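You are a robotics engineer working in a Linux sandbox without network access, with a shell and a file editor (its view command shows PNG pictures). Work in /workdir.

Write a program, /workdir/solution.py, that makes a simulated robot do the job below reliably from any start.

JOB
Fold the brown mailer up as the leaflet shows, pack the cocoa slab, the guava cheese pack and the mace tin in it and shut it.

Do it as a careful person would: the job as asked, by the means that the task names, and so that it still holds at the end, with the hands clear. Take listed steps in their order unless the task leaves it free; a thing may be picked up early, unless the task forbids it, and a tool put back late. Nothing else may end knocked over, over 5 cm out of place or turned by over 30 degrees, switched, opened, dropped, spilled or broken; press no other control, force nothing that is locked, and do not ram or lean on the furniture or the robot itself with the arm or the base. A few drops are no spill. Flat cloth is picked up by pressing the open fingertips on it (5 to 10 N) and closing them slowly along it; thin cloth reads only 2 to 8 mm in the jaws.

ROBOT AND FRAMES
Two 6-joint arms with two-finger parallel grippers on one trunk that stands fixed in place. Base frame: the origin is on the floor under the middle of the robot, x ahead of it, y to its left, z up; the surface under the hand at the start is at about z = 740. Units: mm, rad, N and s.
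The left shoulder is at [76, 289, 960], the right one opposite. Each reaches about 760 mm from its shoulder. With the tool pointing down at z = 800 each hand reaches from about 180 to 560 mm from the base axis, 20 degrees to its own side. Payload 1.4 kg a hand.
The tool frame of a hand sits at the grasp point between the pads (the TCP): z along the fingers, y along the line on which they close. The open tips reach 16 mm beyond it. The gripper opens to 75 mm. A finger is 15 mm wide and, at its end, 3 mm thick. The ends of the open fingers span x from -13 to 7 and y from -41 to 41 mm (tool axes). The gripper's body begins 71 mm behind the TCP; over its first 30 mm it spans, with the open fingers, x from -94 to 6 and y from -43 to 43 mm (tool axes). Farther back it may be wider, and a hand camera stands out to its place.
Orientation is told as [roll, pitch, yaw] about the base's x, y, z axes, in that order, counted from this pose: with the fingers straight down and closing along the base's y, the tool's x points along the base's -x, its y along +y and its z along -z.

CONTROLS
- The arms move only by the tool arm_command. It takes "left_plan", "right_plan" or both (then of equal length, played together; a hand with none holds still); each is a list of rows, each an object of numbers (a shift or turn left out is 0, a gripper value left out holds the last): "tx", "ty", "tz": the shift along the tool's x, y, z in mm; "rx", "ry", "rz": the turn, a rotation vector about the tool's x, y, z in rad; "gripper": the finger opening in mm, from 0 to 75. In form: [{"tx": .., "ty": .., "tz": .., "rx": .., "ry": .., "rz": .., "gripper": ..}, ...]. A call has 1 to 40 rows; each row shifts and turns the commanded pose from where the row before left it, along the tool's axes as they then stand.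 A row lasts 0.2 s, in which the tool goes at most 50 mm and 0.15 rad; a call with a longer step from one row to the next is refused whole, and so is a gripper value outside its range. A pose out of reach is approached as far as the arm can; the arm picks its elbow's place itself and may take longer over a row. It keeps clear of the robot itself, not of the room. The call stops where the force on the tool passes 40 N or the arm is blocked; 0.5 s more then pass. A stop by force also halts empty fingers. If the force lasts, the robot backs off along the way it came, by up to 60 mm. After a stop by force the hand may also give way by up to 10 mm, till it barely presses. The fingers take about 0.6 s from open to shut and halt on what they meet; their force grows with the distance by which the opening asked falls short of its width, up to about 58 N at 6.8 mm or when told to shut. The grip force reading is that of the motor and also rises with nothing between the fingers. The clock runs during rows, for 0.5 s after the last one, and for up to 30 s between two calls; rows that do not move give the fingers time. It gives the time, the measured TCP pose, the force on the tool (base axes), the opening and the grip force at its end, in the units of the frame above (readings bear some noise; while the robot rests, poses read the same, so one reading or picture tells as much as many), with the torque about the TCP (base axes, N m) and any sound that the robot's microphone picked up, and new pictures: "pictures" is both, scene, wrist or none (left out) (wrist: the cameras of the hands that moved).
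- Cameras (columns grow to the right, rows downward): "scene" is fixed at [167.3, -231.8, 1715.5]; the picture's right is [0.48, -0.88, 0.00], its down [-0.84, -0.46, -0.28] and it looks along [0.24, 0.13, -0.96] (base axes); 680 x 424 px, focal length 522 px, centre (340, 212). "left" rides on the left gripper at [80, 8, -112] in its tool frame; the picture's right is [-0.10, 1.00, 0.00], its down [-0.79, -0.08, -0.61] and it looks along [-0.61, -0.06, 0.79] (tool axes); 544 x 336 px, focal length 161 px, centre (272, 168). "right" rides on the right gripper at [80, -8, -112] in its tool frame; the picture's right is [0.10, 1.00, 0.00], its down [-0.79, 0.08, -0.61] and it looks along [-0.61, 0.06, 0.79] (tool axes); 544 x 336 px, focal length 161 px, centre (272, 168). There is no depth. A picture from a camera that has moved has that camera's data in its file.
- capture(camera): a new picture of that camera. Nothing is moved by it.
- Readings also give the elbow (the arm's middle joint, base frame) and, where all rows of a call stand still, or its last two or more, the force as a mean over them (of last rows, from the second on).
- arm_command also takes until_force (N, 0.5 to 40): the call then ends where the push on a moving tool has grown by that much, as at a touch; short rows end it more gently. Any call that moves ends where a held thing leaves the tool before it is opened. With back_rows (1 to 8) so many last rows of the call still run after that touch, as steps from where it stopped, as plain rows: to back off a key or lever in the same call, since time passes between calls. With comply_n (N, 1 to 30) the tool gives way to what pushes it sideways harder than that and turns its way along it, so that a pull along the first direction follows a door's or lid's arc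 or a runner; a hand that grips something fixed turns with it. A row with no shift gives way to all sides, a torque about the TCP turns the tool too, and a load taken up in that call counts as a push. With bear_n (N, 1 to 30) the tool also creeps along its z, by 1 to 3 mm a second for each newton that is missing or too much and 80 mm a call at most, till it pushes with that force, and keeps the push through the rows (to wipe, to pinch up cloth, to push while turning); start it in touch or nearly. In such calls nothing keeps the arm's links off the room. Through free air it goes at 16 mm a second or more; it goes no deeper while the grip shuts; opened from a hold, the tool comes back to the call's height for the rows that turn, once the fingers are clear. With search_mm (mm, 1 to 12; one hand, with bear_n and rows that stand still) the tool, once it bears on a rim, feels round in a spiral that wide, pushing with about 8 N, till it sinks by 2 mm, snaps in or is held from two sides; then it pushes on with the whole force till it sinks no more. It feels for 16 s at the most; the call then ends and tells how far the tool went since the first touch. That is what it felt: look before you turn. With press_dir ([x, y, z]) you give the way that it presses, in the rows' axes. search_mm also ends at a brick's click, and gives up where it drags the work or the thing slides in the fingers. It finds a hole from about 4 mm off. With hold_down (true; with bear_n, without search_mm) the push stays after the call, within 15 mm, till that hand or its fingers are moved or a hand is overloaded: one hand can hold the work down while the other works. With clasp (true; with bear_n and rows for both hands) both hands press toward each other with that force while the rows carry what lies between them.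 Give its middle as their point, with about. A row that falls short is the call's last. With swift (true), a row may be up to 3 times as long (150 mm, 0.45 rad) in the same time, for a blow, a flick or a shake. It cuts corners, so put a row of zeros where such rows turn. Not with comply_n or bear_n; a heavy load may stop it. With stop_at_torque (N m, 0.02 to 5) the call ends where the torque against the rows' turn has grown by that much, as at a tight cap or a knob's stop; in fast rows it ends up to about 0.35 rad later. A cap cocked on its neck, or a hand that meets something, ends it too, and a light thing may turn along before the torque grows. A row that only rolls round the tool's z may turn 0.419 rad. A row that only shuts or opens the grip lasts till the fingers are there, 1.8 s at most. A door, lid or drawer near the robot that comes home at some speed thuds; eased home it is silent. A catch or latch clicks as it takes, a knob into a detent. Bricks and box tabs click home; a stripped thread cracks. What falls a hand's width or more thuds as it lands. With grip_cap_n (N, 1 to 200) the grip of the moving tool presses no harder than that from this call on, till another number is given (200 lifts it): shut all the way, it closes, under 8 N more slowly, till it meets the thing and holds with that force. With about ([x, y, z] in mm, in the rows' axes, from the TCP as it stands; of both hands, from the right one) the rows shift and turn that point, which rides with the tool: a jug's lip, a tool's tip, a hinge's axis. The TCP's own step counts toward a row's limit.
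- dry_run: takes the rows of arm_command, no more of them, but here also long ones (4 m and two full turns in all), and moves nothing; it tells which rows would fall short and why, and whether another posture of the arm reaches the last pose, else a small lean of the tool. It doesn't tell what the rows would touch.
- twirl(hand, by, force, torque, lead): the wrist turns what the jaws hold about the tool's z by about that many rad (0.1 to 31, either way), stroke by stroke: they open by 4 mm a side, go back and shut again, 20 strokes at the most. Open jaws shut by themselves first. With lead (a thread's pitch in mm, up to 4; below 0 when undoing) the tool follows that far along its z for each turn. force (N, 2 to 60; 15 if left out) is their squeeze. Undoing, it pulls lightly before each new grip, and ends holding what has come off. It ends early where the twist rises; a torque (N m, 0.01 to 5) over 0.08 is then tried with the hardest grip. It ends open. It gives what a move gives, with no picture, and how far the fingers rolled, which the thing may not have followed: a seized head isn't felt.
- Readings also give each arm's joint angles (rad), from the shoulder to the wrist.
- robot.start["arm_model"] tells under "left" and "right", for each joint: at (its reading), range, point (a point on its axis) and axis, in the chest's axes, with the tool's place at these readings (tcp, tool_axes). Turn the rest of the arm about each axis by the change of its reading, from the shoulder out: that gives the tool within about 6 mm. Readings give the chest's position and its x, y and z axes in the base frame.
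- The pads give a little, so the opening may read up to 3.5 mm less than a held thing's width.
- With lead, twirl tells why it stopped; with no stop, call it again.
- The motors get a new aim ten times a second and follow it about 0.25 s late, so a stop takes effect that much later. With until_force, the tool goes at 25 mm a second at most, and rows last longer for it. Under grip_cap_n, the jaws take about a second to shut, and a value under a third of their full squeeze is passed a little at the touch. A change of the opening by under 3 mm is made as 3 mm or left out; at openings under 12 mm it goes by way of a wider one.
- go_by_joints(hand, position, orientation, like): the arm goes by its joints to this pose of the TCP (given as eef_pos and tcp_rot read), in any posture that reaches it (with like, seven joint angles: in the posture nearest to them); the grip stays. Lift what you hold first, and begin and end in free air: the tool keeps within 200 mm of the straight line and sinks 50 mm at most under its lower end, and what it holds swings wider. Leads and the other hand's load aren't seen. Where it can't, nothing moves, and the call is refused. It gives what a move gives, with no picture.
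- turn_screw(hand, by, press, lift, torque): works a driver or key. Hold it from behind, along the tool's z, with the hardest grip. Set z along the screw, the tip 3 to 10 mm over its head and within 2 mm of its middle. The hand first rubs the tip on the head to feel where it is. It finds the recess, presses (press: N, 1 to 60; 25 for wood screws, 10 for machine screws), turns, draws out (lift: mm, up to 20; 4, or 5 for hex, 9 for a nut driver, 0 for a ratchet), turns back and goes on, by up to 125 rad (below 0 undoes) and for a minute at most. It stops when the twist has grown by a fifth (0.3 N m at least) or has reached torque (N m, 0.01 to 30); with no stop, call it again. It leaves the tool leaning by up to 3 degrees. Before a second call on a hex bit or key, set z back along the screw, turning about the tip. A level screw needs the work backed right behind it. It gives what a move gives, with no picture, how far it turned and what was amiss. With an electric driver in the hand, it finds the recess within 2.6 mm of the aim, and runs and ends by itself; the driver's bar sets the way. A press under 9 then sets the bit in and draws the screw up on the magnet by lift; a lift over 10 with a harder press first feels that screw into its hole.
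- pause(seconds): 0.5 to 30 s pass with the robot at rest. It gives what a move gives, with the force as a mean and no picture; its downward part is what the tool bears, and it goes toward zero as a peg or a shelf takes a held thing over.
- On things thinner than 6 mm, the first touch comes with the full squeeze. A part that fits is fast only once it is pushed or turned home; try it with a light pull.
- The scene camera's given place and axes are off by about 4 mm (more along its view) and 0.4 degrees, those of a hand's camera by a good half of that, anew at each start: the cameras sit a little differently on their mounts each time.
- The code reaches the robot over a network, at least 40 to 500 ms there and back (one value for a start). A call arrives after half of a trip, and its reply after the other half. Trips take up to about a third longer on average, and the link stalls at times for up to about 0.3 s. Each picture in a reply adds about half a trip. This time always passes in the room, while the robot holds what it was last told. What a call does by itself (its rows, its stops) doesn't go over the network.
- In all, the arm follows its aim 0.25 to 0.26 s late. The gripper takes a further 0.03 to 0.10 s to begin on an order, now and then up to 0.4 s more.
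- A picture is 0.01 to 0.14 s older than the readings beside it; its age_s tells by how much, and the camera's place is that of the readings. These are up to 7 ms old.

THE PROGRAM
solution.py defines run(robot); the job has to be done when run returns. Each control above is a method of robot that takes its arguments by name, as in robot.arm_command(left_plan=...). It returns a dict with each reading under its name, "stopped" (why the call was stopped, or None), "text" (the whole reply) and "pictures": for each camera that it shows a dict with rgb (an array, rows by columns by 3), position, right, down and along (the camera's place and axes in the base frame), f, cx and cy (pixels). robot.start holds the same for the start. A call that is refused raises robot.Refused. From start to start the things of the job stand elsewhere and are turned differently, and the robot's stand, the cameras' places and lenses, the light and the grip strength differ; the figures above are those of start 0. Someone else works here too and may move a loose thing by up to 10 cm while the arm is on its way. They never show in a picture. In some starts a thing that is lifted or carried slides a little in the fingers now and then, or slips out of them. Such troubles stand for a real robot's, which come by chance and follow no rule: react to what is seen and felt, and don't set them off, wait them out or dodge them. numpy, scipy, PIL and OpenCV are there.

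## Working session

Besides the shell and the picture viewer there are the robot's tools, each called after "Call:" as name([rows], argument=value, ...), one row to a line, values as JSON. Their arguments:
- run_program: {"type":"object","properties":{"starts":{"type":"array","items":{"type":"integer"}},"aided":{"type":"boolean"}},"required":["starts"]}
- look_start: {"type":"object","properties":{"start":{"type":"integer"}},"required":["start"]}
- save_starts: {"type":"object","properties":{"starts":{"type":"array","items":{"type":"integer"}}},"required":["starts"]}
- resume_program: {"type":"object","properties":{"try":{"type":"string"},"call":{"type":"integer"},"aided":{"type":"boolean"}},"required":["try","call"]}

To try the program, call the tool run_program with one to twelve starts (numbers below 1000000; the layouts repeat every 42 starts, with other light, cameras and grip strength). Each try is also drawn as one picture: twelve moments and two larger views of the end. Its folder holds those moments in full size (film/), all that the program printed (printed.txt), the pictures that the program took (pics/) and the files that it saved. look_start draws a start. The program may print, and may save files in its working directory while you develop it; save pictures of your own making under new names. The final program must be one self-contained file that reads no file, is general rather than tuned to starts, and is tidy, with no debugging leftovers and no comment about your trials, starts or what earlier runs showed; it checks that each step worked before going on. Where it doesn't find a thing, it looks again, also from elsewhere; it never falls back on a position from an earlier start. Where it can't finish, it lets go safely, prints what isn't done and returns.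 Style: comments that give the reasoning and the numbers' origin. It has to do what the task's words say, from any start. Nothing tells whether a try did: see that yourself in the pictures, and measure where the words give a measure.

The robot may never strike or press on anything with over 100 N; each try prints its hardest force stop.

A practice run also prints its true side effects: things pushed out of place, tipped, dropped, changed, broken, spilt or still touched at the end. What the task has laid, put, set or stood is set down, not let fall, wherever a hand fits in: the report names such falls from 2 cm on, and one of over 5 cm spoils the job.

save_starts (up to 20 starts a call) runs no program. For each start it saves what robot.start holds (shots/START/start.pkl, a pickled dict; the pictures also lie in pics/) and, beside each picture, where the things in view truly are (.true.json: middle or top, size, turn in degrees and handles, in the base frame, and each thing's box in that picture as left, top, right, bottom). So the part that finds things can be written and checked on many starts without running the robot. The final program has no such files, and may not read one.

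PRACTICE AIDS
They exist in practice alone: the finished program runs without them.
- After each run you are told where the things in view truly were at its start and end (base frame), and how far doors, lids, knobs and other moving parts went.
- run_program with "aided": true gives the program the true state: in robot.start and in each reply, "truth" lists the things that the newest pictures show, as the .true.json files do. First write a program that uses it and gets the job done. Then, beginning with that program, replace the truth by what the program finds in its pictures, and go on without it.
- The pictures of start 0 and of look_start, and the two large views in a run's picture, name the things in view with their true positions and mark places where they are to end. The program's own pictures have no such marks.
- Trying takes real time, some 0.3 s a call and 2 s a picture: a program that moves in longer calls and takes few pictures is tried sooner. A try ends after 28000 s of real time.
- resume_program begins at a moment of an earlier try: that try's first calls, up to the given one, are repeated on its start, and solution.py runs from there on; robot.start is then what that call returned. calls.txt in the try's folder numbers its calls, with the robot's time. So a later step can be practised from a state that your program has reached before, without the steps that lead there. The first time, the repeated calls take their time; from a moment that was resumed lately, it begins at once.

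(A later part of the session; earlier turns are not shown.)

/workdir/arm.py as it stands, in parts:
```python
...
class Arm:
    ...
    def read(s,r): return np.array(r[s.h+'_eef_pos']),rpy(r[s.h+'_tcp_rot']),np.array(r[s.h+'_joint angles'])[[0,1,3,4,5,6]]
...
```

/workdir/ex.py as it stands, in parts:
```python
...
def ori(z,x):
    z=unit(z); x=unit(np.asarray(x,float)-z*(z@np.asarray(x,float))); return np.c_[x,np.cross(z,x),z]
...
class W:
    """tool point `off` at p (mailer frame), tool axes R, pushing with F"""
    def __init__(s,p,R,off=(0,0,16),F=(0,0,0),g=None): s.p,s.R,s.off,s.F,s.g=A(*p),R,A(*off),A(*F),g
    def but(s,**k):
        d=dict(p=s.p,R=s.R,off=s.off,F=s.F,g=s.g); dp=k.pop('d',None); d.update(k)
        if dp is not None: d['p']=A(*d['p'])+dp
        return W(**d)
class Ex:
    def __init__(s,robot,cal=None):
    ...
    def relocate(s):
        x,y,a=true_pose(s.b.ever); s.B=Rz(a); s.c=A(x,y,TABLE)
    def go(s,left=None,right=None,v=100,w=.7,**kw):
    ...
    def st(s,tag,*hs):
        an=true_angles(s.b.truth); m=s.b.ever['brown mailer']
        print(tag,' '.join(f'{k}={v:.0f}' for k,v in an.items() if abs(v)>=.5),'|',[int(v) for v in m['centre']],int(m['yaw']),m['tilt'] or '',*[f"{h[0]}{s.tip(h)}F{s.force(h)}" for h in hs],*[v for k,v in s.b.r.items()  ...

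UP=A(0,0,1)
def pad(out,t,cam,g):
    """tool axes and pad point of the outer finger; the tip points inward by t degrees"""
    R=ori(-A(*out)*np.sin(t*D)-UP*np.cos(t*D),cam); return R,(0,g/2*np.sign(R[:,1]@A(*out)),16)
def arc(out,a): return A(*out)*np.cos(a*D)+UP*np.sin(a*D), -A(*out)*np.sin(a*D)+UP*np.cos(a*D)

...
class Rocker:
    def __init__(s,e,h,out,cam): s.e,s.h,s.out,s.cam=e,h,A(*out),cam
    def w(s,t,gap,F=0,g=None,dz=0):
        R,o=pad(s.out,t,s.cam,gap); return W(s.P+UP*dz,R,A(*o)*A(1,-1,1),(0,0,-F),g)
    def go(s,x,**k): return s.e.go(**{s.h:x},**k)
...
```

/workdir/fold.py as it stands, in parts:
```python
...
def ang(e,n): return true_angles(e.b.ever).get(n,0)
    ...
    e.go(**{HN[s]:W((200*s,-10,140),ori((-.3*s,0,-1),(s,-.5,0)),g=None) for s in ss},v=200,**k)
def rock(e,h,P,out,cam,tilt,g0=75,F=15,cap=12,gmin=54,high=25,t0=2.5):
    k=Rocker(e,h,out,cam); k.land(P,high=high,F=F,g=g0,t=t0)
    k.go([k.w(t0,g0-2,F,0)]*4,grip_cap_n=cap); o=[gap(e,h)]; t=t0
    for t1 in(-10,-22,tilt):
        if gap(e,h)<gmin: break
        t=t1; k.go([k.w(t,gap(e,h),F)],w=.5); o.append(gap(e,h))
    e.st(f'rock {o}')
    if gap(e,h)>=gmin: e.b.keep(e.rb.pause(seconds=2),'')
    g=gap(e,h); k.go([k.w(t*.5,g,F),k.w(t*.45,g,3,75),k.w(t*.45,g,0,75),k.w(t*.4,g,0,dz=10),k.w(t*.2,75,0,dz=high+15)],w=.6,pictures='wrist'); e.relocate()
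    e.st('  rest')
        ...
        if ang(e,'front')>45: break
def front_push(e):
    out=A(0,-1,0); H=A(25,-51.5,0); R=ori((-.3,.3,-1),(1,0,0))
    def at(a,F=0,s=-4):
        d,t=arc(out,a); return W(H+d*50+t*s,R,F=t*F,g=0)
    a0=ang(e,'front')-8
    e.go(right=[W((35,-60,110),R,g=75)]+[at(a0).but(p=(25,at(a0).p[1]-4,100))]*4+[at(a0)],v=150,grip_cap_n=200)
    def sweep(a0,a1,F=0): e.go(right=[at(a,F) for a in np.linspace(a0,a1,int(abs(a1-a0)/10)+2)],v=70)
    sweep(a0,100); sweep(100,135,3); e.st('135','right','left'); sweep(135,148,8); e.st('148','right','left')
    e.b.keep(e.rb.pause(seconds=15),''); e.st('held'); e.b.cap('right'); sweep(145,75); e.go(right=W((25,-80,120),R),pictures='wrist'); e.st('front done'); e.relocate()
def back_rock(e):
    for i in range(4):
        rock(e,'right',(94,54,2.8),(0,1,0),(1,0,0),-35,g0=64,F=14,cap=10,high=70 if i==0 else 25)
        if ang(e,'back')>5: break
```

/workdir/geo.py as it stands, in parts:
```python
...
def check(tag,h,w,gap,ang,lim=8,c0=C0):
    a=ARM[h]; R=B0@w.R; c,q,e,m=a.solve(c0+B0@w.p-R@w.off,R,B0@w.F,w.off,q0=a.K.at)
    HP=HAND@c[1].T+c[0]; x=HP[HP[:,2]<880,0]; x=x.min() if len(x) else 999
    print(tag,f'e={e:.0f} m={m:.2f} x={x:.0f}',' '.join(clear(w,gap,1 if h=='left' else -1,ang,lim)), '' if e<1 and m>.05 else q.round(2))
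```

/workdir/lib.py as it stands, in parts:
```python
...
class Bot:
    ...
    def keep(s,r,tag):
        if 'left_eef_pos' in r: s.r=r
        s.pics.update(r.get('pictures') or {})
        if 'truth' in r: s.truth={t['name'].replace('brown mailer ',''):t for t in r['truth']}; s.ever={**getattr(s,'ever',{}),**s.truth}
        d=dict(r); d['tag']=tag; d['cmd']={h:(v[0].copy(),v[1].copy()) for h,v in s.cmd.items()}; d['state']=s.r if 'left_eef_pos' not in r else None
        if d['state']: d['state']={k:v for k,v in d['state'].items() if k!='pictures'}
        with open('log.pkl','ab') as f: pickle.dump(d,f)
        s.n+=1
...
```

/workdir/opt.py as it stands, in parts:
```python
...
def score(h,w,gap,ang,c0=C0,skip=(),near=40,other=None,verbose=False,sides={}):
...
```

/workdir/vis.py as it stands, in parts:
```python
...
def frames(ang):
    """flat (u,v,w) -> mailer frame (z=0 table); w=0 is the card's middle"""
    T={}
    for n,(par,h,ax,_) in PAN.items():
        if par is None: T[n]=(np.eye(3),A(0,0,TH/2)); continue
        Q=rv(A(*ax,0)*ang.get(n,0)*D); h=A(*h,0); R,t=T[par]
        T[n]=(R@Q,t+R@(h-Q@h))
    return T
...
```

```bash
cd /workdir && cat arm.py vis.py geo.py opt.py; cat tmp/last.sh tmp/crop.py
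```

```text
from vis import *
from scipy.optimize import least_squares
KP=A(80,80,80,12,12,12)
PRIOR=np.r_[.02,.015,.02,.05,.04,.04, 12,5,5, 2,2,2.5, .005,.005,.005, .003,.003]
class Arm:
    def __init__(s,h,start):
        s.h=h; s.s=1 if h=='left' else -1; s.K=Kin(start['arm_model'][h]); s.x=np.zeros(17)
        c=Cam.of(start['pictures'][h]); s.cam0=c; s.mR=rpy(start[h+'_tcp_rot']).T@c.R; s.mp=A(80,8*s.s,-112)
        s.q=s.K.at.copy(); s.trim=np.zeros(3)
    def read(s,r): return np.array(r[s.h+'_eef_pos']),rpy(r[s.h+'_tcp_rot']),np.array(r[s.h+'_joint angles'])[[0,1,3,4,5,6]]
    def dq(s,q,x=None):
        x=s.x if x is None else x
        p,R,P,X=s.K.fk(q,True); c=p+R@A(-44,0,-110); d=x[:6].copy()
        for i in(3,4): d[i]+=(.007+x[12+i])*X[i]@np.cross((c-P[i])/1000,A(0,0,-10))
        return d
    def true(s,rd,x=None):
        x=s.x if x is None else x; p,R,q=rd
        p0,Ra=s.K.fk(q); p1,Rb=s.K.fk(q+s.dq(q,x)); dR=Rb@Ra.T
        return p1+dR@(p-p0)+x[6:9]+s.trim,dR@R
    def cam(s,rd,x=None):
        x=s.x if x is None else x; p,R=s.true(rd,x)
        return s.cam0.moved(p+R@(s.mp+x[9:12]),R@s.mR@rv(x[12:15]))
    def tool_of(s,cam):
        R=cam.R@(s.mR@rv(s.x[12:15])).T; return cam.p-R@(s.mp+s.x[9:12]),R
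    def solve(s,p,R,F=None,off=(0,0,16),q0=None):
        """command that puts the true tool at (p,R), pushing with F at tool point off"""
        if F is not None: F=np.asarray(F,float); p=p+.55*(F-R[:,2]*(F@R[:,2]))
        q,e=s.K.ik(p-s.x[6:9]-s.trim,R,s.q if q0 is None else q0)
        qc=q-s.dq(q)
        if F is not None:
            F=np.asarray(F,float); qc=qc+s.K.jac(q).T@np.r_[F,np.cross(R@A(*off),F)]/1000/KP
        m=min((qc-s.K.rng[:,0]).min(),(s.K.rng[:,1]-qc).min(),qc[2]-.12)
        return s.K.fk(qc),q,e,m
    def tips(s,rgb,gap):
        c=s.cam0.moved(s.mp,s.mR); out=[]
        for y in([-1,1] if gap>20 else [0]):
            P=A(6,y*(gap/2+1.7),16); a=apex(rgb,c.px(P))
            if a is not None: out.append((P,a))
        return out
    def calibrate(s,views,tips):
        """views: (reading, measured camera, information matrix)"""
        Ws=[]
        for rd,c,H in views:
            t=c.R@s.mR.T@(A(0,0,-20)-s.mp); G=np.eye(6); G[:3,3:]=-.01*np.cross(np.eye(3),t)
            C=G@np.linalg.inv(H/10)@G.T+np.diag(A(.8,.8,.7,.35,.35,.3)**2); Ws.append(np.linalg.inv(np.linalg.cholesky(C)))
        t0=s.mR.T@(A(0,0,-20)-s.mp)
        def res(x):
            r=[x/PRIOR]
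            for (rd,c,H),W in zip(views,Ws):
                m=s.cam(rd,x); r.append(W@np.r_[c.p+c.R@t0-m.p-m.R@t0,100*lg(c.R@m.R.T)])
            c=s.cam0.moved(s.mp+x[9:12],s.mR@rv(x[12:15]))
            for P,a in tips: r.append((c.px(P)-a)/(.15*np.sqrt(len(tips))))
            return np.concatenate(r)
        f=least_squares(res,s.x,loss='soft_l1',f_scale=2,x_scale=PRIOR,max_nfev=15); s.x=f.x; return f
import numpy as np, cv2
from lib import *
TH=2.8; TABLE=740.
def mir(p): return [(-u,v) for u,v in p][::-1]
def sym(p): return p+mir(p)
EAR=[(79.8,55),(127.7,55.5),(127.7,99.5),(100,114),(79.8,114.5)]
# name: parent, hinge point, axis, polygon (counter-clockwise)
PAN={'base':(None,(0,0),(1,0),sym([(83.3,-51.5),(83.3,51.5)])),
 'front':('base',(0,-51.5),(-1,0),sym([(0.01,-106.5),(7.5,-109.5),(11,-117.5),(79.8,-117.5),(79.8,-51.5)])),
 'back':('base',(0,51.5),(1,0),sym([(79.8,51.5),(79.8,116.5)])),
 'lid':('back',(0,116.5),(1,0),sym([(72,116.5),(72,216)])),
 'flap':('lid',(0,216),(1,0),sym([(68.5,216),(68.5,256),(63.5,268),(53,274.7)]))}
for s,n in((1,'R'),(-1,'L')):
    f=(lambda p:p) if s>0 else mir
    PAN['fear'+n]=('front',(79.8*s,0),(0,-s),f([(u,-v) for u,v in EAR][::-1]))
    PAN['bear'+n]=('back',(79.8*s,0),(0,-s),f(EAR))
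    PAN['outer'+n]=('base',(83.3*s,0),(0,-s),f([(83.3,-53),(148.3,-53),(148.3,53),(83.3,53)]))
    PAN['top'+n]=('outer'+n,(148.3*s,0),(0,-s),f([(148.3,-49),(155,-49),(155,49),(148.3,49)]))
    PAN['inner'+n]=('top'+n,(155*s,0),(0,-s),f([(155,-49),(219,-45),(219,45),(155,49)]))
    PAN['wing'+n]=('lid',(72*s,0),(0,-s),f([(72,118),(90,124),(105,134),(118,147),(128,160),(128,190.3),(72,207.5)]))
NAMES=list(PAN)
TRUTH={'front':'front wall','back':'back wall','lid':'lid','flap':'tuck flap'}
for n,w in(('R','right'),('L','left')):
    TRUTH.update({'fear'+n:w+' front ear','bear'+n:w+' back ear','outer'+n:w+' outer wall','top'+n:w+' wall top','inner'+n:w+' inner wall','wing'+n:w+' lid wing'})
def frames(ang):
    """flat (u,v,w) -> mailer frame (z=0 table); w=0 is the card's middle"""
    T={}
    for n,(par,h,ax,_) in PAN.items():
        if par is None: T[n]=(np.eye(3),A(0,0,TH/2)); continue
        Q=rv(A(*ax,0)*ang.get(n,0)*D); h=A(*h,0); R,t=T[par]
        T[n]=(R@Q,t+R@(h-Q@h))
    return T
def inside(p):
    return any(cv2.pointPolygonTest(np.array(v[3],'f4'),(float(p[0]),float(p[1])),False)>=0 for v in PAN.values())
def outline(step=5):
    P=[];N=[];I=[]
    for k,(n,v) in enumerate(PAN.items()):
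        poly=np.array(v[3],float)
        for a,b in zip(poly,np.roll(poly,-1,0)):
            L=np.linalg.norm(b-a)
            if L<9: continue
            d=(b-a)/L; nn=A(d[1],-d[0]); m=int(L//step)
            for t in np.linspace(3,L-3,m):
                p=a+d*t
                if not any(inside(p+nn*e) for e in(1,4,7)): P.append(p);N.append(nn);I.append(k)
    return np.c_[P,np.zeros(len(P))],np.c_[N,np.zeros(len(P))],np.array(I)
OP,ON,OI=outline()
class Cam:
    def __init__(s,p,R,f,cx,cy): s.p,s.R,s.f,s.c=p,R,f,A(cx-.5,cy-.5)
    @staticmethod
    def of(pic):
        U,_,V=np.linalg.svd(np.array([pic['right'],pic['down'],pic['along']]).T)
        return Cam(np.array(pic['position']),U@V,pic['f'],pic['cx'],pic['cy'])
    def moved(s,p,R): return Cam(p,R,s.f,*(s.c+.5))
    def px(s,P):
        W=(P-s.p)@s.R; return W[...,:2]/np.maximum(W[...,2:],1e-3)*s.f+s.c
    def ray(s,x):
        x=np.asarray(x,float); return np.concatenate([(x-s.c)/s.f,np.ones(x.shape[:-1]+(1,))],-1)@s.R.T
    def onz(s,x,z):
        d=s.ray(x); return s.p+d*((z-s.p[2])/d[...,2:])
def feat(rgb):
    L=np.log(rgb.astype('f4')+10)
    return cv2.GaussianBlur(.5*(L[...,1]+L[...,2]),(0,0),.6)+2*cv2.GaussianBlur(L[...,1]-L[...,0],(0,0),.8)
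def samp(F,x): return cv2.remap(F,x[...,0].astype('f4'),x[...,1].astype('f4'),cv2.INTER_LINEAR,borderMode=cv2.BORDER_CONSTANT,borderValue=float('nan'))
def darkmask(rgb):
    g=rgb.max(-1); d=(g<.42*np.percentile(g,70)).astype('u1')
    d=cv2.morphologyEx(d,cv2.MORPH_OPEN,np.ones((4,4)))
    return cv2.dilate(d,np.ones((5,5)))>0
def find_edges(F,cam,Rb,tb,rad,ang={}):
    T=frames(ang); Rs=np.array([Rb@T[n][0] for n in NAMES])[OI]; ts=np.array([Rb@T[n][1]+tb for n in NAMES])[OI]
    P=np.einsum('nij,nj->ni',Rs,OP)+ts; N=np.einsum('nij,nj->ni',Rs,ON); Z=Rs[:,:,2]
    sees=((cam.p-P)*N).sum(1)>0
    P=P+(np.where(sees,-TH/2,TH/2)*np.sign(((cam.p-P)*Z).sum(1)))[:,None]*Z
    x=cam.px(P); Tn=np.cross(Z,N); t=cam.px(P+Tn)-x; t/=np.linalg.norm(t,axis=1)[:,None]+1e-9
    n=np.c_[t[:,1],-t[:,0]]; n*=np.sign(((cam.px(P+N)-x)*n).sum(1))[:,None]
    w=3; o=np.arange(-rad-w,rad+w+.1,.5)
    V=np.mean([samp(F,x[:,None]+o[None,:,None]*n[:,None]+k*t[:,None]) for k in(-1,0,1)],0)
    k=np.r_[-np.ones(2*w),0,np.ones(2*w)]*np.exp(-np.abs(np.arange(-2*w,2*w+1))/4); k/=k[k>0].sum()
    G=np.lib.stride_tricks.sliding_window_view(V,len(k),1)@k; oo=o[2*w:-2*w]
    G=np.nan_to_num(G,nan=-1); j=np.argmax(np.minimum(G,1.)*np.exp(-.25*(oo/rad)**2)+.01*G,1); i=np.arange(len(j))
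    ok=(j>0)&(j<len(oo)-1); j=np.clip(j,1,len(oo)-2); a,b,c=G[i,j-1],G[i,j],G[i,j+1]
    ok&=(b>.1)&(a>0)&(c>0)&((P-cam.p)@cam.R[:,2]>30)
    d=oo[j]+.5*np.clip(.5*(a-c)/np.minimum(a-2*b+c,-1e-6),-1,1)
    return (P-tb)@Rb,x+d[:,None]*n,n,ok
def fit_cam(rgb,cam,Rb,tb,rads=(20,14,10,6,4,3,2),ang={}):
    F=feat(rgb); F[darkmask(rgb)]=np.nan; z=np.zeros(6); c0=cam
    mk=lambda z: c0.moved(c0.p+z[:3],rv(z[3:]*.01)@c0.R); pri=1/A(15,15,15,8,8,8)
    for rad in rads:
        P,x,n,ok=find_edges(F,mk(z),Rb,tb,rad,ang); P,x,n=P[ok],x[ok],n[ok]; Pw=P@Rb.T+tb
        res=lambda z:((mk(z).px(Pw)-x)*n).sum(1)
        for it in range(6):
            r=res(z); J=np.stack([(res(z+e*.01)-r)/.01 for e in np.eye(6)],1); s=max(.6,rad*.5*.75**it)
            w=1/(1+(r/s)**2)**2/s**2
            H=J.T@(J*w[:,None])+np.diag(pri**2); z=z-np.linalg.solve(H,J.T@(w*r)+pri**2*z)
    r=res(z); g=abs(r)<1.5
    return mk(z),dict(P=P[g],x=x[g],n=n[g],r=r[g],H=H,z=z)
def draw(rgb,cam,Rb,tb,ang={},sc=2,col=(0,255,255)):
    im=cv2.resize(rgb,None,fx=sc,fy=sc,interpolation=cv2.INTER_CUBIC); T=frames(ang)
    for n,v in PAN.items():
        p=np.array(v[3],float); p=np.concatenate([np.linspace(a,b,6) for a,b in zip(p,np.roll(p,-1,0))])
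        P=(np.c_[p,np.full(len(p),TH/2)]@T[n][0].T+T[n][1])@Rb.T+tb
        ok=(P-cam.p)@cam.R[:,2]>15; x=((cam.px(P)+.5)*sc-.5)*8
        for k in range(len(p)-1):
            if ok[k] and ok[k+1]: cv2.line(im,tuple(x[k].astype(int)),tuple(x[k+1].astype(int)),col,1,cv2.LINE_AA,3)
    return im
def true_pose(truth):
    """planar pose of the mailer from the rounded truth entries"""
    T={t['name'].replace('brown mailer ',''):t for t in truth} if isinstance(truth,list) else truth
    m=T['brown mailer']; return m['centre'][0],m['centre'][1],m['yaw']*D
def true_angles(T): return {k:T[v]['now'] for k,v in TRUTH.items() if v in T}

def apex(rgb,x,r=11):
    x0,y0=np.round(x).astype(int)-r; g=rgb[y0:y0+2*r+1,x0:x0+2*r+1].astype('f4').mean(-1)
    g=cv2.resize(g,None,fx=4,fy=4,interpolation=cv2.INTER_CUBIC); bg=np.median(g[:20]); fg=np.percentile(g[-20:],10)
    if fg>.55*bg: return None
    n,lab=cv2.connectedComponents((g<(bg+fg)/2).astype('u1')); k=np.bincount(lab[-1],minlength=2)[1:].argmax()+1
    ys,xs=np.nonzero(lab==k)
    if len(ys)<50 or ys.min()<4: return None
    top=ys<ys.min()+8
    if np.ptp(xs[top])>32: return None
    return (A(xs[top].mean(),ys.min())+.5)/4-.5+[x0,y0]
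from ex import *
S_=A(0,15,35,50,58,63,72); XE=A(-6,-22,-42,-60,-78,-95,-95)
def hand_pts(gap,side):
    P=[];T=[]
    for s in np.r_[0:20:2.5,20:72.1:4]:
        xe=np.interp(s,S_,XE); th=np.interp(s,[0,35,70],[2.5,8,23])
        for x in np.linspace(xe,6,int((6-xe)/4)+2):
            for k in(-1,1):
                for y in(0,th/2,th): P.append((x,k*(gap/2+y),16-s)); T.append('tip' if s<12 else 'finger')
    for x in np.linspace(-94,6,21):
        for y in np.linspace(-43,43,18):
            for z in np.linspace(-101,-56,10):
                if x in(-94,6) or abs(y)==43 or z in(-101,-56): P.append((x,y,z)); T.append('body')
    for z in np.arange(-195,-100,5):
        for a in np.arange(0,360,12)*D: P.append((-44+33*np.cos(a),33*np.sin(a),z)); T.append('wrist')
    for x in np.arange(0,100,4):
        for a in np.arange(0,360,45)*D: r=7 if x<70 else 15; P.append((x,8*side+r*np.cos(a),-118+r*np.sin(a))); T.append('cam')
    return np.array(P),np.array(T)
_C={}
def cloud(w,gap,side):
    k=(round(gap),side)
    if k not in _C: _C[k]=hand_pts(*k)
    P,T=_C[k]; return (P-w.off)@w.R.T+w.p,T
def poly_d(p,poly):
    a=np.array(poly,float); b=np.roll(a,-1,0); e=b-a; d=p[:,None]-a; t=np.clip((d*e).sum(-1)/(e*e).sum(-1),0,1)
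    dist=np.linalg.norm(d-t[...,None]*e,axis=-1).min(1)
    with np.errstate(all='ignore'): c=((a[:,1]>p[:,None,1])!=(b[:,1]>p[:,None,1]))&(d[...,0]<e[:,0]*d[...,1]/e[:,1])
    return np.where(c.sum(1)%2==1,0,dist)
def clear(w,gap,side,ang,lim=8):
    P,T=cloud(w,gap,side); out=[]
    for n,(R,t) in frames(ang).items():
        Q=(P-t)@R; m=np.abs(Q[:,2])<lim+3
        if not m.any(): continue
        d=np.hypot(poly_d(Q[m,:2],PAN[n][3]),np.maximum(np.abs(Q[m,2])-1.4,0))
        for part in('tip','finger','body','wrist','cam'):
            k=T[m]==part
            if k.any() and d[k].min()<lim: out.append(f'{n}/{part}:{d[k].min():.0f}')
    k=T!='tip'
    if P[k,2].min()<lim: out.append(f'table/{T[k][P[k,2].argmin()]}:{P[k,2].min():.0f}')
    return out
ST=pickle.load(open('/workdir/shots/34/start.pkl','rb')); ARM={h:Arm(h,ST) for h in('left','right')}
B0=Rz(-90*D); C0=A(365,0,740)
def check(tag,h,w,gap,ang,lim=8,c0=C0):
    a=ARM[h]; R=B0@w.R; c,q,e,m=a.solve(c0+B0@w.p-R@w.off,R,B0@w.F,w.off,q0=a.K.at)
    HP=HAND@c[1].T+c[0]; x=HP[HP[:,2]<880,0]; x=x.min() if len(x) else 999
    print(tag,f'e={e:.0f} m={m:.2f} x={x:.0f}',' '.join(clear(w,gap,1 if h=='left' else -1,ang,lim)), '' if e<1 and m>.05 else q.round(2))
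from geo import *
from scipy.optimize import minimize
GR={}
for n,v in PAN.items():
    p=np.array(v[3],float); lo=p.min(0)-40; sh=(p.max(0)+40-lo).astype(int)+1
    g=np.stack(np.meshgrid(np.arange(sh[0]),np.arange(sh[1]),indexing='ij'),-1).reshape(-1,2)+lo
    GR[n]=(lo,poly_d(g,p).reshape(sh))
def dists(P,ang,skip=(),sides={},M=None):
    d=P[:,2].copy(); who=np.full(len(P),-1)
    for k,(n,(R,t)) in enumerate(frames(ang).items()):
        if n in skip: continue
        Q=(P-t)@R; lo,G=GR[n]; ij=np.clip(np.rint(Q[:,:2]-lo).astype(int),0,np.array(G.shape)-1)
        e=np.hypot(G[ij[:,0],ij[:,1]],np.maximum(np.abs(Q[:,2])-1.4,0))
        if n in sides: e=np.where((G[ij[:,0],ij[:,1]]<2)&M,np.clip(Q[:,2]*sides[n]-1.4,-40,None),e)
        who[e<d]=k; d=np.minimum(d,e)
    return d,who
def score(h,w,gap,ang,c0=C0,skip=(),near=40,other=None,verbose=False,sides={}):
    side=1 if h=='left' else -1; P,T=cloud(w,gap,side); d,who=dists(P,ang,skip,sides,np.linalg.norm(P-w.p,axis=1)<100)
    s=np.linalg.norm(P-w.p,axis=1); m=s>10; c=d[m]/np.minimum(1,s[m]/near); i=c.argmin()
    a=ARM[h]; R=B0@w.R; cm,q,e,mg=a.solve(c0+B0@w.p-R@w.off,R,B0@w.F,w.off,q0=a.K.at)
    HP=HAND@cm[1].T+cm[0]; ko=np.maximum(HP[:,0]-177,HP[:,2]-870).min()
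    sc=dict(clear=c[i],joint=mg*100-e*3,keep=ko)
    if other is not None:
        from scipy.spatial import cKDTree
        sc['other']=cKDTree(other).query(P[::3])[0].min()/3
    if verbose: return {k:round(float(v)) for k,v in sc.items()},(NAMES+['table'])[who[m][i]],str(T[m][i])
    return min(sc.values())
def search(f,x0,sig,n=300,seed=0,rounds=5):
    rg=np.random.default_rng(seed); x=np.array(x0,float); sig=np.array(sig,float); best=(f(x),x)
    for r in range(rounds):
        X=x+rg.normal(size=(n,len(x)))*sig; S=np.array([f(y) for y in X]); o=np.argsort(-S)
        if S[o[0]]>best[0]: best=(S[o[0]],X[o[0]])
        x=best[1]; sig=sig*.55; n=max(60,n//2)
    return best
#!/bin/bash
# usage: last.sh N COLS SCALE [glob]
cd /workdir; d=$(ls -d runs/* | sort -t/ -k2 -n | tail -1); echo $d; python3 tmp/mont.py tmp/m.png $2 $3 $(ls $d/pics/*${4}.png | tail -$1)
import sys,glob
from PIL import Image
sys.path.insert(0,'/workdir/tmp')
from mont import mont
d=sorted(glob.glob('/workdir/runs/*'))[-1]; n=int(sys.argv[1]); box=tuple(map(int,sys.argv[2].split(','))); sc=float(sys.argv[3]); cols=int(sys.argv[4])
fs=sorted(glob.glob(d+'/pics/*'+(sys.argv[5] if len(sys.argv)>5 else '')+'.png'))[-n:]
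mont([Image.open(f).convert('RGB').crop(box) for f in fs],'/workdir/tmp/m.png',cols,sc,[f[-14:] for f in fs])
```

```bash
cd /workdir && tail -25 runs/036_start34/log.txt | cut -c1-260; ls runs/036_start34 runs/036_start34/film; ls start0/pics
```

```text
#42 t=78.2  r: p=[281.7, -11.4, 761.5] e=[-5.1, -6.4, -28.5] F=[-3.9, -1.6, 14.3] g=61.0  
#43 t=79.5  r: p=[288.7, -12.5, 765.9] e=[7.1, 0.3, -35.3] F=[-0.8, 3.1, 12.8] g=60.5  
#44 t=81.0  r: p=[294.3, -14.4, 767.6] e=[16.6, 5.5, -43.7] F=[-1.6, -0.6, 15.5] g=59.2  
#46 t=86.4  r: p=[277.9, -11.4, 790.9] e=[0.9, 0.3, 1.7] F=[1.7, 1.9, -0.6] g=75.0  
#47 t=87.5  r: p=[279.2, -10.8, 770.9] e=[0.5, 0.4, 1.7] F=[1.7, 1.8, -0.4] g=75.0  
#48 t=88.3  r: p=[279.8, -9.7, 768.6] e=[-0.1, -0.7, -1.1] F=[-0.8, -2.2, 0.6] g=75.0  
#50 t=90.6  r: p=[276.0, -8.8, 756.6] e=[-21.6, -15.7, -27.8] F=[1.7, 1.1, 12.5] g=74.9  
#51 t=92.0  r: p=[277.8, -8.3, 756.1] e=[-22.2, -16.1, -27.3] F=[-1.9, -2.1, 14.1] g=59.5  
#52 t=93.8  r: p=[285.6, -11.1, 761.3] e=[-4.0, -6.3, -29.0] F=[-3.0, 0.1, 15.4] g=55.0  
#53 t=95.0  r: p=[292.7, -12.6, 764.5] e=[10.4, 0.9, -35.9] F=[-5.0, -1.9, 14.4] g=54.6  
#54 t=96.0  r: p=[298.5, -13.9, 766.0] e=[19.4, 5.5, -44.6] F=[-4.1, -2.0, 13.1] g=54.1  
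#56 t=101.4  r: p=[281.6, -11.9, 790.6] e=[1.2, 1.1, 2.0] F=[-0.8, -1.9, 0.4] g=75.0  
#57 t=102.5  r: p=[284.0, -11.2, 770.9] e=[0.7, 1.1, 1.7] F=[1.1, 1.0, -0.8] g=75.0  
#58 t=103.2  r: p=[286.0, -8.8, 770.2] e=[-1.3, -1.3, -2.6] F=[1.0, -0.1, 0.4] g=75.0  
#60 t=105.7  r: p=[281.2, -8.8, 756.3] e=[-22.1, -16.2, -27.9] F=[2.8, 1.9, 14.8] g=74.9  
#61 t=107.1  r: p=[284.0, -8.8, 756.6] e=[-23.7, -16.1, -28.2] F=[-0.2, 0.3, 7.7] g=59.4  
#62 t=108.9  r: p=[295.6, -10.7, 759.5] e=[-9.2, -7.1, -27.7] F=[-3.6, -2.3, 12.8] g=37.0  
#63 t=110.5  r: p=[312.4, -11.9, 756.9] e=[6.1, 0.6, -33.3] F=[-2.0, -0.1, 8.7] g=14.7  
#64 t=113.2  r: p=[287.4, -10.6, 789.6] e=[-0.3, -0.4, 1.9] F=[4.9, 3.6, -0.8] g=75.0  
#65 t=116.2  r: p=[254.1, -7.4, 792.3] e=[10.5, 3.1, -0.4] F=[-4.0, -0.6, 4.4] g=0.0  
#66 t=118.3  r: p=[288.1, -15.0, 806.1] e=[22.3, 11.4, 5.2] F=[-4.0, -3.6, 4.4] g=0.0  
#67 t=119.9  r: p=[319.1, -25.1, 789.5] e=[27.1, 19.8, 9.6] F=[-4.7, -3.3, 3.9] g=0.0  
#68 t=121.3  r: p=[351.9, -13.8, 784.3] e=[2.5, 0.2, -2.3] F=[-2.0, -1.0, 0.9] g=0.0  
#71 t=139.9  r: p=[287.9, -4.2, 806.9] e=[0.1, 0.3, 1.5] F=[1.4, 0.3, 0.4] g=0.0  
#72 t=141.3  r: p=[275.2, -5.5, 879.1] e=[0.3, 0.8, 2.6] F=[0.4, -0.6, -1.9] g=0.0  
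runs/036_start34:
calls.txt
film
film.png
log.pkl
log.txt
pics
printed.txt
solution.py

runs/036_start34/film:
00_8s.png
01_17s.png
02_29s.png
03_40s.png
04_52s.png
05_64s.png
06_71s.png
07_84s.png
08_96s.png
09_107s.png
10_120s.png
11_141s.png
000_left.json
000_left.png
000_right.json
000_right.png
000_scene.json
000_scene.png
```

View /workdir/start0/pics/000_scene.png

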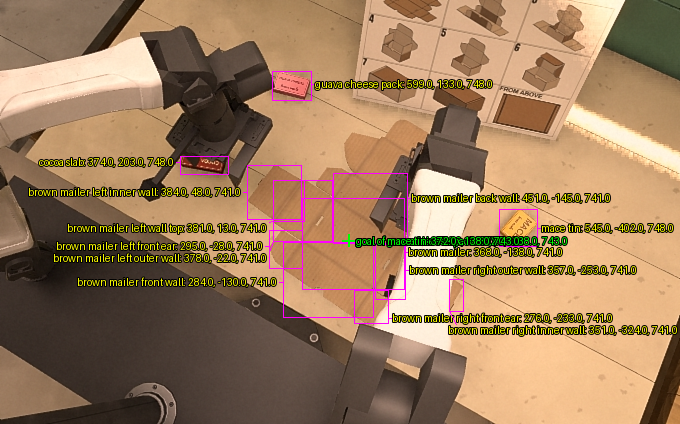

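```bash
cd /workdir
sed -n 30,42p runs/036_start34/log.txt | cut -c1-150; sed -n 38,46p runs/036_start34/calls.txt | cut -c1-150
cat > tmp/c1.py <<'E'
import sys; sys.path.insert(0,'/workdir')
from opt import *
out=A(0,-1,0)
for r,a,t in((74,3,15),(62,4,18),(56,22,20),(50,45,22),(50,90,22),(52,120,22),(54,150,22)):
    d,_=arc(out,a); R,o=pad(out,t,(1,0,0),75)
    w=W(A(30,-51.5,1.4)+d*r,R,o); check(f'{r},{a}','right',w,75,{'front':max(a,13)})
print('wing rocker')
for cx in(365,345):
  for lean in(0,10,20,30):
    for t in(2.5,-25,-45):
        R,o=pad((1,0,0),t,(0,-1,0),55); R=R@Ry(lean*D)
        if (R[:,2]@A(0,1,0))<0: R=R@Ry(-2*lean*D)
        w=W((72,175,2.8),R,A(*o)*A(1,-1,1),(0,0,-15)); check(f'{cx} {lean} {t}','right',w,55,{},c0=A(cx,0,740))
E
python3 tmp/c1.py
```

```text
#36 t=71.3  r: p=[277.8, -11.6, 802.0] e=[-0.1, -0.1, 0.7] F=[2.7, 1.5, -1.4] g=75.0  
#37 t=72.4  r: p=[275.7, -11.3, 772.0] e=[0.6, 0.3, 0.6] F=[0.7, 2.5, -0.5] g=75.0  
#38 t=73.2  r: p=[276.7, -8.8, 770.7] e=[-0.4, -2.2, -3.2] F=[0.0, -0.9, 0.1] g=75.0  
#40 t=75.6  r: p=[272.4, -9.4, 756.4] e=[-21.7, -15.3, -27.1] F=[1.5, -0.8, 14.3] g=74.9  
#41 t=77.0  r: p=[273.9, -9.0, 756.5] e=[-22.0, -15.6, -27.3] F=[-0.8, -2.5, 14.5] g=61.4  
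#42 t=78.2  r: p=[281.7, -11.4, 761.5] e=[-5.1, -6.4, -28.5] F=[-3.9, -1.6, 14.3] g=61.0  
#43 t=79.5  r: p=[288.7, -12.5, 765.9] e=[7.1, 0.3, -35.3] F=[-0.8, 3.1, 12.8] g=60.5  
#44 t=81.0  r: p=[294.3, -14.4, 767.6] e=[16.6, 5.5, -43.7] F=[-1.6, -0.6, 15.5] g=59.2  
#46 t=86.4  r: p=[277.9, -11.4, 790.9] e=[0.9, 0.3, 1.7] F=[1.7, 1.9, -0.6] g=75.0  
#47 t=87.5  r: p=[279.2, -10.8, 770.9] e=[0.5, 0.4, 1.7] F=[1.7, 1.8, -0.4] g=75.0  
#48 t=88.3  r: p=[279.8, -9.7, 768.6] e=[-0.1, -0.7, -1.1] F=[-0.8, -2.2, 0.6] g=75.0  
#50 t=90.6  r: p=[276.0, -8.8, 756.6] e=[-21.6, -15.7, -27.8] F=[1.7, 1.1, 12.5] g=74.9  
#51 t=92.0  r: p=[277.8, -8.3, 756.1] e=[-22.2, -16.1, -27.3] F=[-1.9, -2.1, 14.1] g=59.5  
38 63.7 s arm_command
39 64.9 s arm_command
40 65.9 s arm_command
41 68.5 s pause
42 71.3 s arm_command
43 72.4 s arm_command
44 73.2 s arm_command
45 73.3 s capture
46 75.6 s arm_command
74,3 e=0 m=1.06 x=204  
62,4 e=0 m=1.05 x=210 front/tip:0 front/finger:2 
56,22 e=0 m=1.07 x=217 front/tip:0 front/finger:5 
50,45 e=0 m=1.08 x=241 front/tip:0 front/finger:0 
50,90 e=0 m=1.02 x=276 front/tip:0 front/finger:3 
52,120 e=0 m=1.02 x=302 front/tip:0 
54,150 e=0 m=1.06 x=312 front/tip:0 
wing rocker
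365 0 2.5 e=26 m=0.08 x=413 lid/tip:0 wingR/tip:0 [0.3 1.5 0.2 1.4 1.5 0.3]
365 0 -25 e=54 m=-0.05 x=384 lid/tip:0 wingR/tip:0 [0.5 1.6 0.  1.5 1.9 0.5]
365 0 -45 e=91 m=-0.05 x=367 lid/tip:0 lid/finger:6 wingR/tip:0 [0.6 1.6 0.  1.5 2.2 0.7]
365 10 2.5 e=0 m=0.58 x=398 lid/tip:0 wingR/tip:0 
365 10 -25 e=36 m=-0.02 x=379 lid/tip:0 wingR/tip:0 [0.5 1.6 0.1 1.5 2.  0.5]
365 10 -45 e=64 m=-0.05 x=361 lid/tip:0 lid/finger:5 wingR/tip:0 table/finger:8 [0.6 1.7 0.  1.5 2.3 0.7]
365 20 2.5 e=0 m=0.91 x=366 lid/tip:0 wingR/tip:0 wingR/finger:7 
365 20 -25 e=0 m=0.36 x=380 lid/tip:0 lid/finger:7 wingR/tip:0 
365 20 -45 e=40 m=-0.05 x=356 lid/tip:0 lid/finger:4 wingR/tip:0 table/finger:6 [0.7 1.7 0.  1.5 2.4 0.6]
365 30 2.5 e=0 m=1.09 x=337 lid/tip:0 lid/finger:8 wingR/tip:0 wingR/finger:5 
365 30 -25 e=0 m=0.81 x=353 lid/tip:0 lid/finger:5 wingR/tip:0 wingR/finger:8 
365 30 -45 e=19 m=0.24 x=361 lid/tip:0 lid/finger:2 wingR/tip:0 wingR/finger:8 table/finger:5 [0.7 1.5 0.3 1.3 2.5 0.4]
345 0 2.5 e=3 m=0.26 x=408 lid/tip:0 wingR/tip:0 [0.4 1.4 0.4 1.3 1.5 0.4]
345 0 -25 e=42 m=-0.04 x=380 lid/tip:0 wingR/tip:0 [0.5 1.6 0.  1.5 1.9 0.6]
345 0 -45 e=85 m=-0.05 x=362 lid/tip:0 lid/finger:6 wingR/tip:0 [0.6 1.6 0.  1.5 2.2 0.7]
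345 10 2.5 e=0 m=0.68 x=378 lid/tip:0 wingR/tip:0 
345 10 -25 e=22 m=0.01 x=374 lid/tip:0 wingR/tip:0 [0.6 1.6 0.1 1.5 2.  0.5]
345 10 -45 e=56 m=-0.05 x=356 lid/tip:0 lid/finger:5 wingR/tip:0 table/finger:8 [0.6 1.7 0.  1.5 2.3 0.7]
345 20 2.5 e=0 m=0.98 x=346 lid/tip:0 wingR/tip:0 wingR/finger:7 
345 20 -25 e=0 m=0.51 x=360 lid/tip:0 lid/finger:7 wingR/tip:0 
345 20 -45 e=27 m=-0.04 x=350 lid/tip:0 lid/finger:4 wingR/tip:0 table/finger:6 [0.7 1.7 0.  1.5 2.4 0.6]
345 30 2.5 e=0 m=1.15 x=318 lid/tip:0 lid/finger:8 wingR/tip:0 wingR/finger:5 
345 30 -25 e=0 m=0.87 x=334 lid/tip:0 lid/finger:5 wingR/tip:0 wingR/finger:8 
345 30 -45 e=0 m=0.40 x=345 lid/tip:0 lid/finger:2 wingR/tip:0 wingR/finger:8 table/finger:5 
```

```bash
cd /workdir && python3 - <<'E'
import re
s=open('ex.py').read()
s=s.replace("""    def __init__(s,e,h,out,cam): s.e,s.h,s.out,s.cam=e,h,A(*out),cam
""","""    def __init__(s,e,h,out,cam,lean=0): s.e,s.h,s.out,s.cam,s.lean=e,h,A(*out),cam,lean
""")
s=s.replace("return W(s.P+UP*dz,R,A(*o)*A(1,-1,1),(0,0,-F),g)","return W(s.P+UP*dz,R@Ry(-s.lean*D),A(*o)*A(1,-1,1)+A(6*(s.lean>0),0,0),(0,0,-F),g)")
open('ex.py','w').write(s)
s=open('fold.py').read()
s=s.replace("high=25,t0=2.5):\n    k=Rocker(e,h,out,cam);","high=25,t0=2.5,lean=0):\n    k=Rocker(e,h,out,cam,lean);")
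i=s.index('def front_push'); j=s.index('def back_rock')
s=s[:i]+'''def wait(e,t): e.b.keep(e.rb.pause(seconds=t),'')
def front_push(e,top=152):
    out=A(0,-1,0); H=A(30,-51.5,1.4)
    def at(a,r=None,F=0,g=75):
        d,n=arc(out,a); R,o=pad(out,np.interp(a,[0,45],[16,22]),(1,0,0),75)
        return W(H+d*(r or np.interp(a,[4,22,45,90,150],[62,56,50,50,54])),R,o,n*F,g)
    e.go(right=[at(3,76).but(d=(0,0,40))],v=150,grip_cap_n=200); e.go(right=[at(3,76),at(4)],v=50)
    def sweep(a0,a1,F0=0,F1=0):
        n=int(abs(a1-a0)/10)+2; e.go(right=[at(a,F=F) for a,F in zip(np.linspace(a0,a1,n),np.linspace(F0,F1,n))],v=60,pictures='wrist')
    sweep(4,45,0,1); e.st('45','right'); sweep(45,100,1,3); e.st('100','right'); sweep(100,135,3,4); e.st('135','right','left'); sweep(135,top,4,8); e.st('top','right','left')
    wait(e,25); e.st('held'); sweep(top,80,3,0); e.go(right=at(75).but(d=(0,-5,50)),pictures='wrist'); e.st('front done'); e.relocate()
def wing_rock(e):
    for i in range(3):
        rock(e,'right',(75,175,2.8),(1,0,0),(0,-1,0),-38,g0=70,F=15,cap=12,gmin=46,high=60 if i==0 else 25,lean=28)
        if ang(e,'wingR')>10: break
'''+s[j:]
open('fold.py','w').write(s)
E
cat > solution.py <<'E'
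import sys; sys.path.insert(0,'/workdir')
from fold import *
def run(robot):
    e=Ex(robot,34); e.st('start'); front_push(e); e.go(right=W((120,60,130),ori((0,.3,-1),(1,-1,0)))); wing_rock(e); e.b.cap('scene')
E
python3 -c "
from ex import *
R,o=pad((1,0,0),0,(0,-1,0),55); print((R@Ry(-28*D))[:,2])"
```

```text
[ 0.   0.5 -0.9]
```

Call:
resume_program(try="036_start34", call=42, aided=true)

```text
start 34: the program crashed; ended at 114 s after 10 calls; force stops 0; side effects: spice mailer left side is still touched; picture: runs/037_start34/film.png
truly, at the start (base frame, mm): brown mailer middle [341.0, 49.0, 741.0], turned -81.0 degrees; cocoa slab middle [543.0, 255.0, 748.0], turned -61.0 degrees; brown mailer inside top [345.0, 50.0, 743.0], turned -81.0 degrees; guava cheese pack middle [552.0, 411.0, 748.0], turned -31.0 degrees; mace tin middle [595.0, -233.0, 748.0], turned -163.0 degrees; brown mailer right wall top middle [365.0, -101.0, 741.0], turned to -0.0 degrees (shut 90.0, open 0.0); brown mailer right outer wall middle [359.0, -65.0, 741.0], turned to -0.0 degrees (shut 90.0, open 0.0); brown mailer right front ear middle [276.0, -65.0, 741.0], turned to -0.0 degrees (shut 90.0, open 0.0); brown mailer right inner wall middle [370.0, -135.0, 741.0], turned to -0.0 degrees (shut 90.0, open 0.0); brown mailer right back ear middle [439.0, -39.0, 741.0], turned to 0.0 degrees (shut 90.0, open 0.0); brown mailer front wall middle [259.0, 36.0, 741.0], turned to 0.0 degrees (shut 90.0, open 0.0); brown mailer left inner wall middle [313.0, 234.0, 741.0], turned to -0.0 degrees (shut 90.0, open 0.0); brown mailer left wall top middle [318.0, 199.0, 741.0], turned to -0.0 degrees (shut 90.0, open 0.0); brown mailer left outer wall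 middle [324.0, 164.0, 741.0], turned to -0.0 degrees (shut 90.0, open 0.0); brown mailer back wall middle [425.0, 62.0, 741.0], turned to -0.0 degrees (shut 90.0, open 0.0); brown mailer left front ear middle [244.0, 138.0, 741.0], turned to -0.0 degrees (shut 90.0, open 0.0)
truly, at the end (base frame, mm): brown mailer middle [422.0, 27.0, 742.0], turned -65.0 degrees; cocoa slab middle [541.0, 269.0, 748.0], turned -66.0 degrees; brown mailer inside top [426.0, 29.0, 743.0], turned -65.0 degrees; guava cheese pack middle [552.0, 411.0, 748.0], turned -31.0 degrees; mace tin middle [595.0, -233.0, 748.0], turned -163.0 degrees; brown mailer left wall top middle [359.0, 165.0, 741.0], turned to 0.4 degrees (shut 90.0, open 0.0); brown mailer left outer wall middle [374.0, 132.0, 741.0], turned to -0.0 degrees (shut 90.0, open 0.0); brown mailer left inner wall middle [346.0, 194.0, 755.0], turned to 24.6 degrees (shut 90.0, open 0.0); brown mailer left front ear middle [308.0, 87.0, 756.0], turned to 0.4 degrees (shut 90.0, open 0.0); brown mailer left back ear middle [454.0, 154.0, 742.0], turned to 1.3 degrees (shut 90.0, open 0.0); brown mailer right back ear middle [540.0, -32.0, 742.0], turned to 0.0 degrees (shut 90.0, open 0.0); brown mailer right outer wall middle [471.0, -79.0, 742.0], turned to 0.8 degrees (shut 90.0, open 0.0); brown mailer right inner wall middle [499.0, -141.0, 755.0], turned to 23.4 degrees (shut 90.0, open 0.0); brown mailer right wall top middle [486.0, -111.0, 742.0], turned to -0.6 degrees (shut 90.0, open 0.0); brown mailer front wall middle [350.0, -6.0, 757.0], turned to 28.0 degrees (shut 90.0, open 0.0); brown mailer back wall middle [499.0, 62.0, 742.0], turned to -0.0 degrees (shut 90.0, open 0.0)
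truly, parts that move: brown mailer right wall top turns from 90 (shut) to 0 (open) degrees: -0 at the start, -0.6 to 1.7 on the way, -0.6 at the end; brown mailer right outer wall turns from 90 (shut) to 0 (open) degrees: -0 at the start, -0.1 to 0.8 on the way, 0.8 at the end; brown mailer right front ear turns from 90 (shut) to 0 (open) degrees: -0 at the start, -0 to -0 on the way, 0 at the end; brown mailer right inner wall turns from 90 (shut) to 0 (open) degrees: -0 at the start, -0 to 51.5 on the way, 23.4 at the end; brown mailer right back ear turns from 90 (shut) to 0 (open) degrees: 0 at the start, 0 to 0 on the way, 0 at the end; brown mailer front wall turns from 90 (shut) to 0 (open) degrees: 0 at the start, 0 to 59.1 on the way, 28 at the end; brown mailer left inner wall turns from 90 (shut) to 0 (open) degrees: -0 at the start, -0 to 51.4 on the way, 24.6 at the end; brown mailer left wall top turns from 90 (shut) to 0 (open) degrees: -0 at the start, -0.3 to 1.4 on the way, 0.4 at the end
start front=13 topR=-0 innerL=25 | [365, 10, 741] -87 
45 front=29 topR=-0 innerR=24 bearL=2 outerL=2 innerL=25 | [367, 10, 745] -86 2 r[  32.2 -101.7   30.6]F[0.4 3.6 1.8]
100 front=53 topR=-0 innerR=24 bearL=1 outerL=1 innerL=25 | [393, 15, 742] -77 1 r[ 44.4 -53.3  48.1]F[-1.6  4.9 -0.7]
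135 front=59 topR=-0 bearL=1 innerL=25 | [406, 19, 741] -72  r[ 41.7 -28.4  38.9]F[-1.2  5.7 -5. ] l[-140.3    1.9   -2.6]F[ -0.7   0.4 -20.9]
top front=31 topR=-1 innerR=24 bearL=1 innerL=25 | [421, 27, 742] -66  r[ 48.4 -29.5  14.1]F[-1.5  6.9 -5.2] l[-140.2    2.9   -2.6]F[ -0.8   0.3 -20.8]
held front=31 topR=-0 innerR=24 bearL=1 innerL=25 | [422, 27, 742] -65 
front done front=28 outerR=1 topR=-1 bearL=1 innerL=25 wingL=1 | [422, 27, 742] -65 
Traceback (most recent call last):
  File "solution.py", line 4, in run
    e=Ex(robot,34); e.st('start'); front_push(e); e.go(right=W((120,60,130),ori((0,.3,-1),(1,-1,0)))); wing_rock(e); e.b.cap('scene')
                                                                                                       ~~~~~~~~~^^^
  File "/workdir/fold.py", line 43, in wing_rock
    rock(e,'right',(75,175,2.8),(1,0,0),(0,-1,0),-38,g0=70,F=15,cap=12,gmin=46,high=60 if i==0 else 25,lean=28)
    ~~~~^^^^^^^^^^^^^^^^^^^^^^^^^^^^^^^^^^^^^^^^^^^^^^^^^^^^^^^^^^^^^^^^^^^^^^^^^^^^^^^^^^^^^^^^^^^^^^^^^^^^^^^
  File "/workdir/fold.py", line 8, in rock
    k=Rocker(e,h,out,cam,lean); k.land(P,high=high,F=F,g=g0,t=t0)
                                ~~~~~~^^^^^^^^^^^^^^^^^^^^^^^^^^^
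  File "/workdir/ex.py", line 94, in land
    s.P=A(*P); s.go([s.w(t,g,0,g,high)],v=200,grip_cap_n=200); s.go([s.w(t,g,0,g,10)]); align(s.e,s.h); s.go([s.w(t,g,0,g,6),s.w(t,g,1),s.w(t,g,1),s.w(t,g,F)],v=60)
               ~~~~^^^^^^^^^^^^^^^^^^^^^^^^^^^^^^^^^^^^^^^^^^
  File "/workdir/ex.py", line 91, in go
    def go(s,x,**k): return s.e.go(**{s.h:x},**k)
                            ~~~~~~^^^^^^^^^^^^^^^
  File "/workdir/ex.py", line 53, in go
    if e>2 or m<-.02: raise RuntimeError(f'UNREACH {h} {t.p} {e:.1f} {q.round(2)} {m:.2f}')
                      ^^^^^^^^^^^^^^^^^^^^^^^^^^^^^^^^^^^^^^^^^^^^^^^^^^^^^^^^^^^^^^^^^^^^^
RuntimeError: UNREACH right [ 75.  175.   62.8] 2.8 [ 0.5  1.4  0.2  1.2  1.6 -0.3] 0.02
```

```bash
cd /workdir
cat > tmp/c2.py <<'E'
import sys; sys.path.insert(0,'/workdir')
from opt import *
def wingpose(th,psi,om,lean,camsign,a=42,r=57):
    an={'back':th,'lid':psi-th,'wingR':om}; Rw,t=frames(an)['wingR']
    z=Rw@A(-np.cos(lean*D),np.sin(lean*D),0); R=ori(z,Rw@A(0,camsign,0))
    return W(Rw@A(72+a,116.5+r,0)+t,R,(0,0,12)),an
base={'front':90,'innerR':24,'innerL':24}
for cs in(-1,1):
  for lean in(0,20,40):
    for om in(35,60):
      o=[]
      for th,psi in((0,0),(45,20),(90,35),(120,35),(152,35)):
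        w,an=wingpose(th,psi,om,lean,cs); o.append(score('right',w,3 if th else 40,{**base,**an},skip=('wingR',),verbose=True))
      print(cs,lean,om,[(s['clear'],s['joint']) for s,_,_ in o])
E
python3 tmp/c2.py
```

```text
-1 0 35 [(8, 58), (45, 62), (48, 65), (48, 66), (45, 65)]
-1 0 60 [(39, 42), (42, 109), (40, 93), (47, 78), (41, 64)]
-1 20 35 [(6, 71), (46, 75), (40, 46), (40, 33), (34, 11)]
-1 20 60 [(36, 115), (48, 102), (40, 56), (40, 43), (40, 32)]
-1 40 35 [(5, 72), (34, 21), (1, -315), (19, -515), (-3, -790)]
-1 40 60 [(35, 112), (31, 68), (2, 12), (30, -4), (22, -250)]
1 0 35 [(8, -532), (41, -755), (45, -758), (39, -767), (16, -775)]
1 0 60 [(39, -466), (55, -834), (40, -848), (40, -868), (32, -886)]
1 20 35 [(6, -251), (29, -1020), (30, -950), (8, -938), (0, -899)]
1 20 60 [(30, -337), (45, -937), (31, -924), (12, -942), (5, -1169)]
1 40 35 [(-16, -93), (9, -217), (3, -1163), (0, -1435), (-15, -2011)]
1 40 60 [(2, -254), (28, -310), (1, -464), (0, -557), (0, -733)]
```

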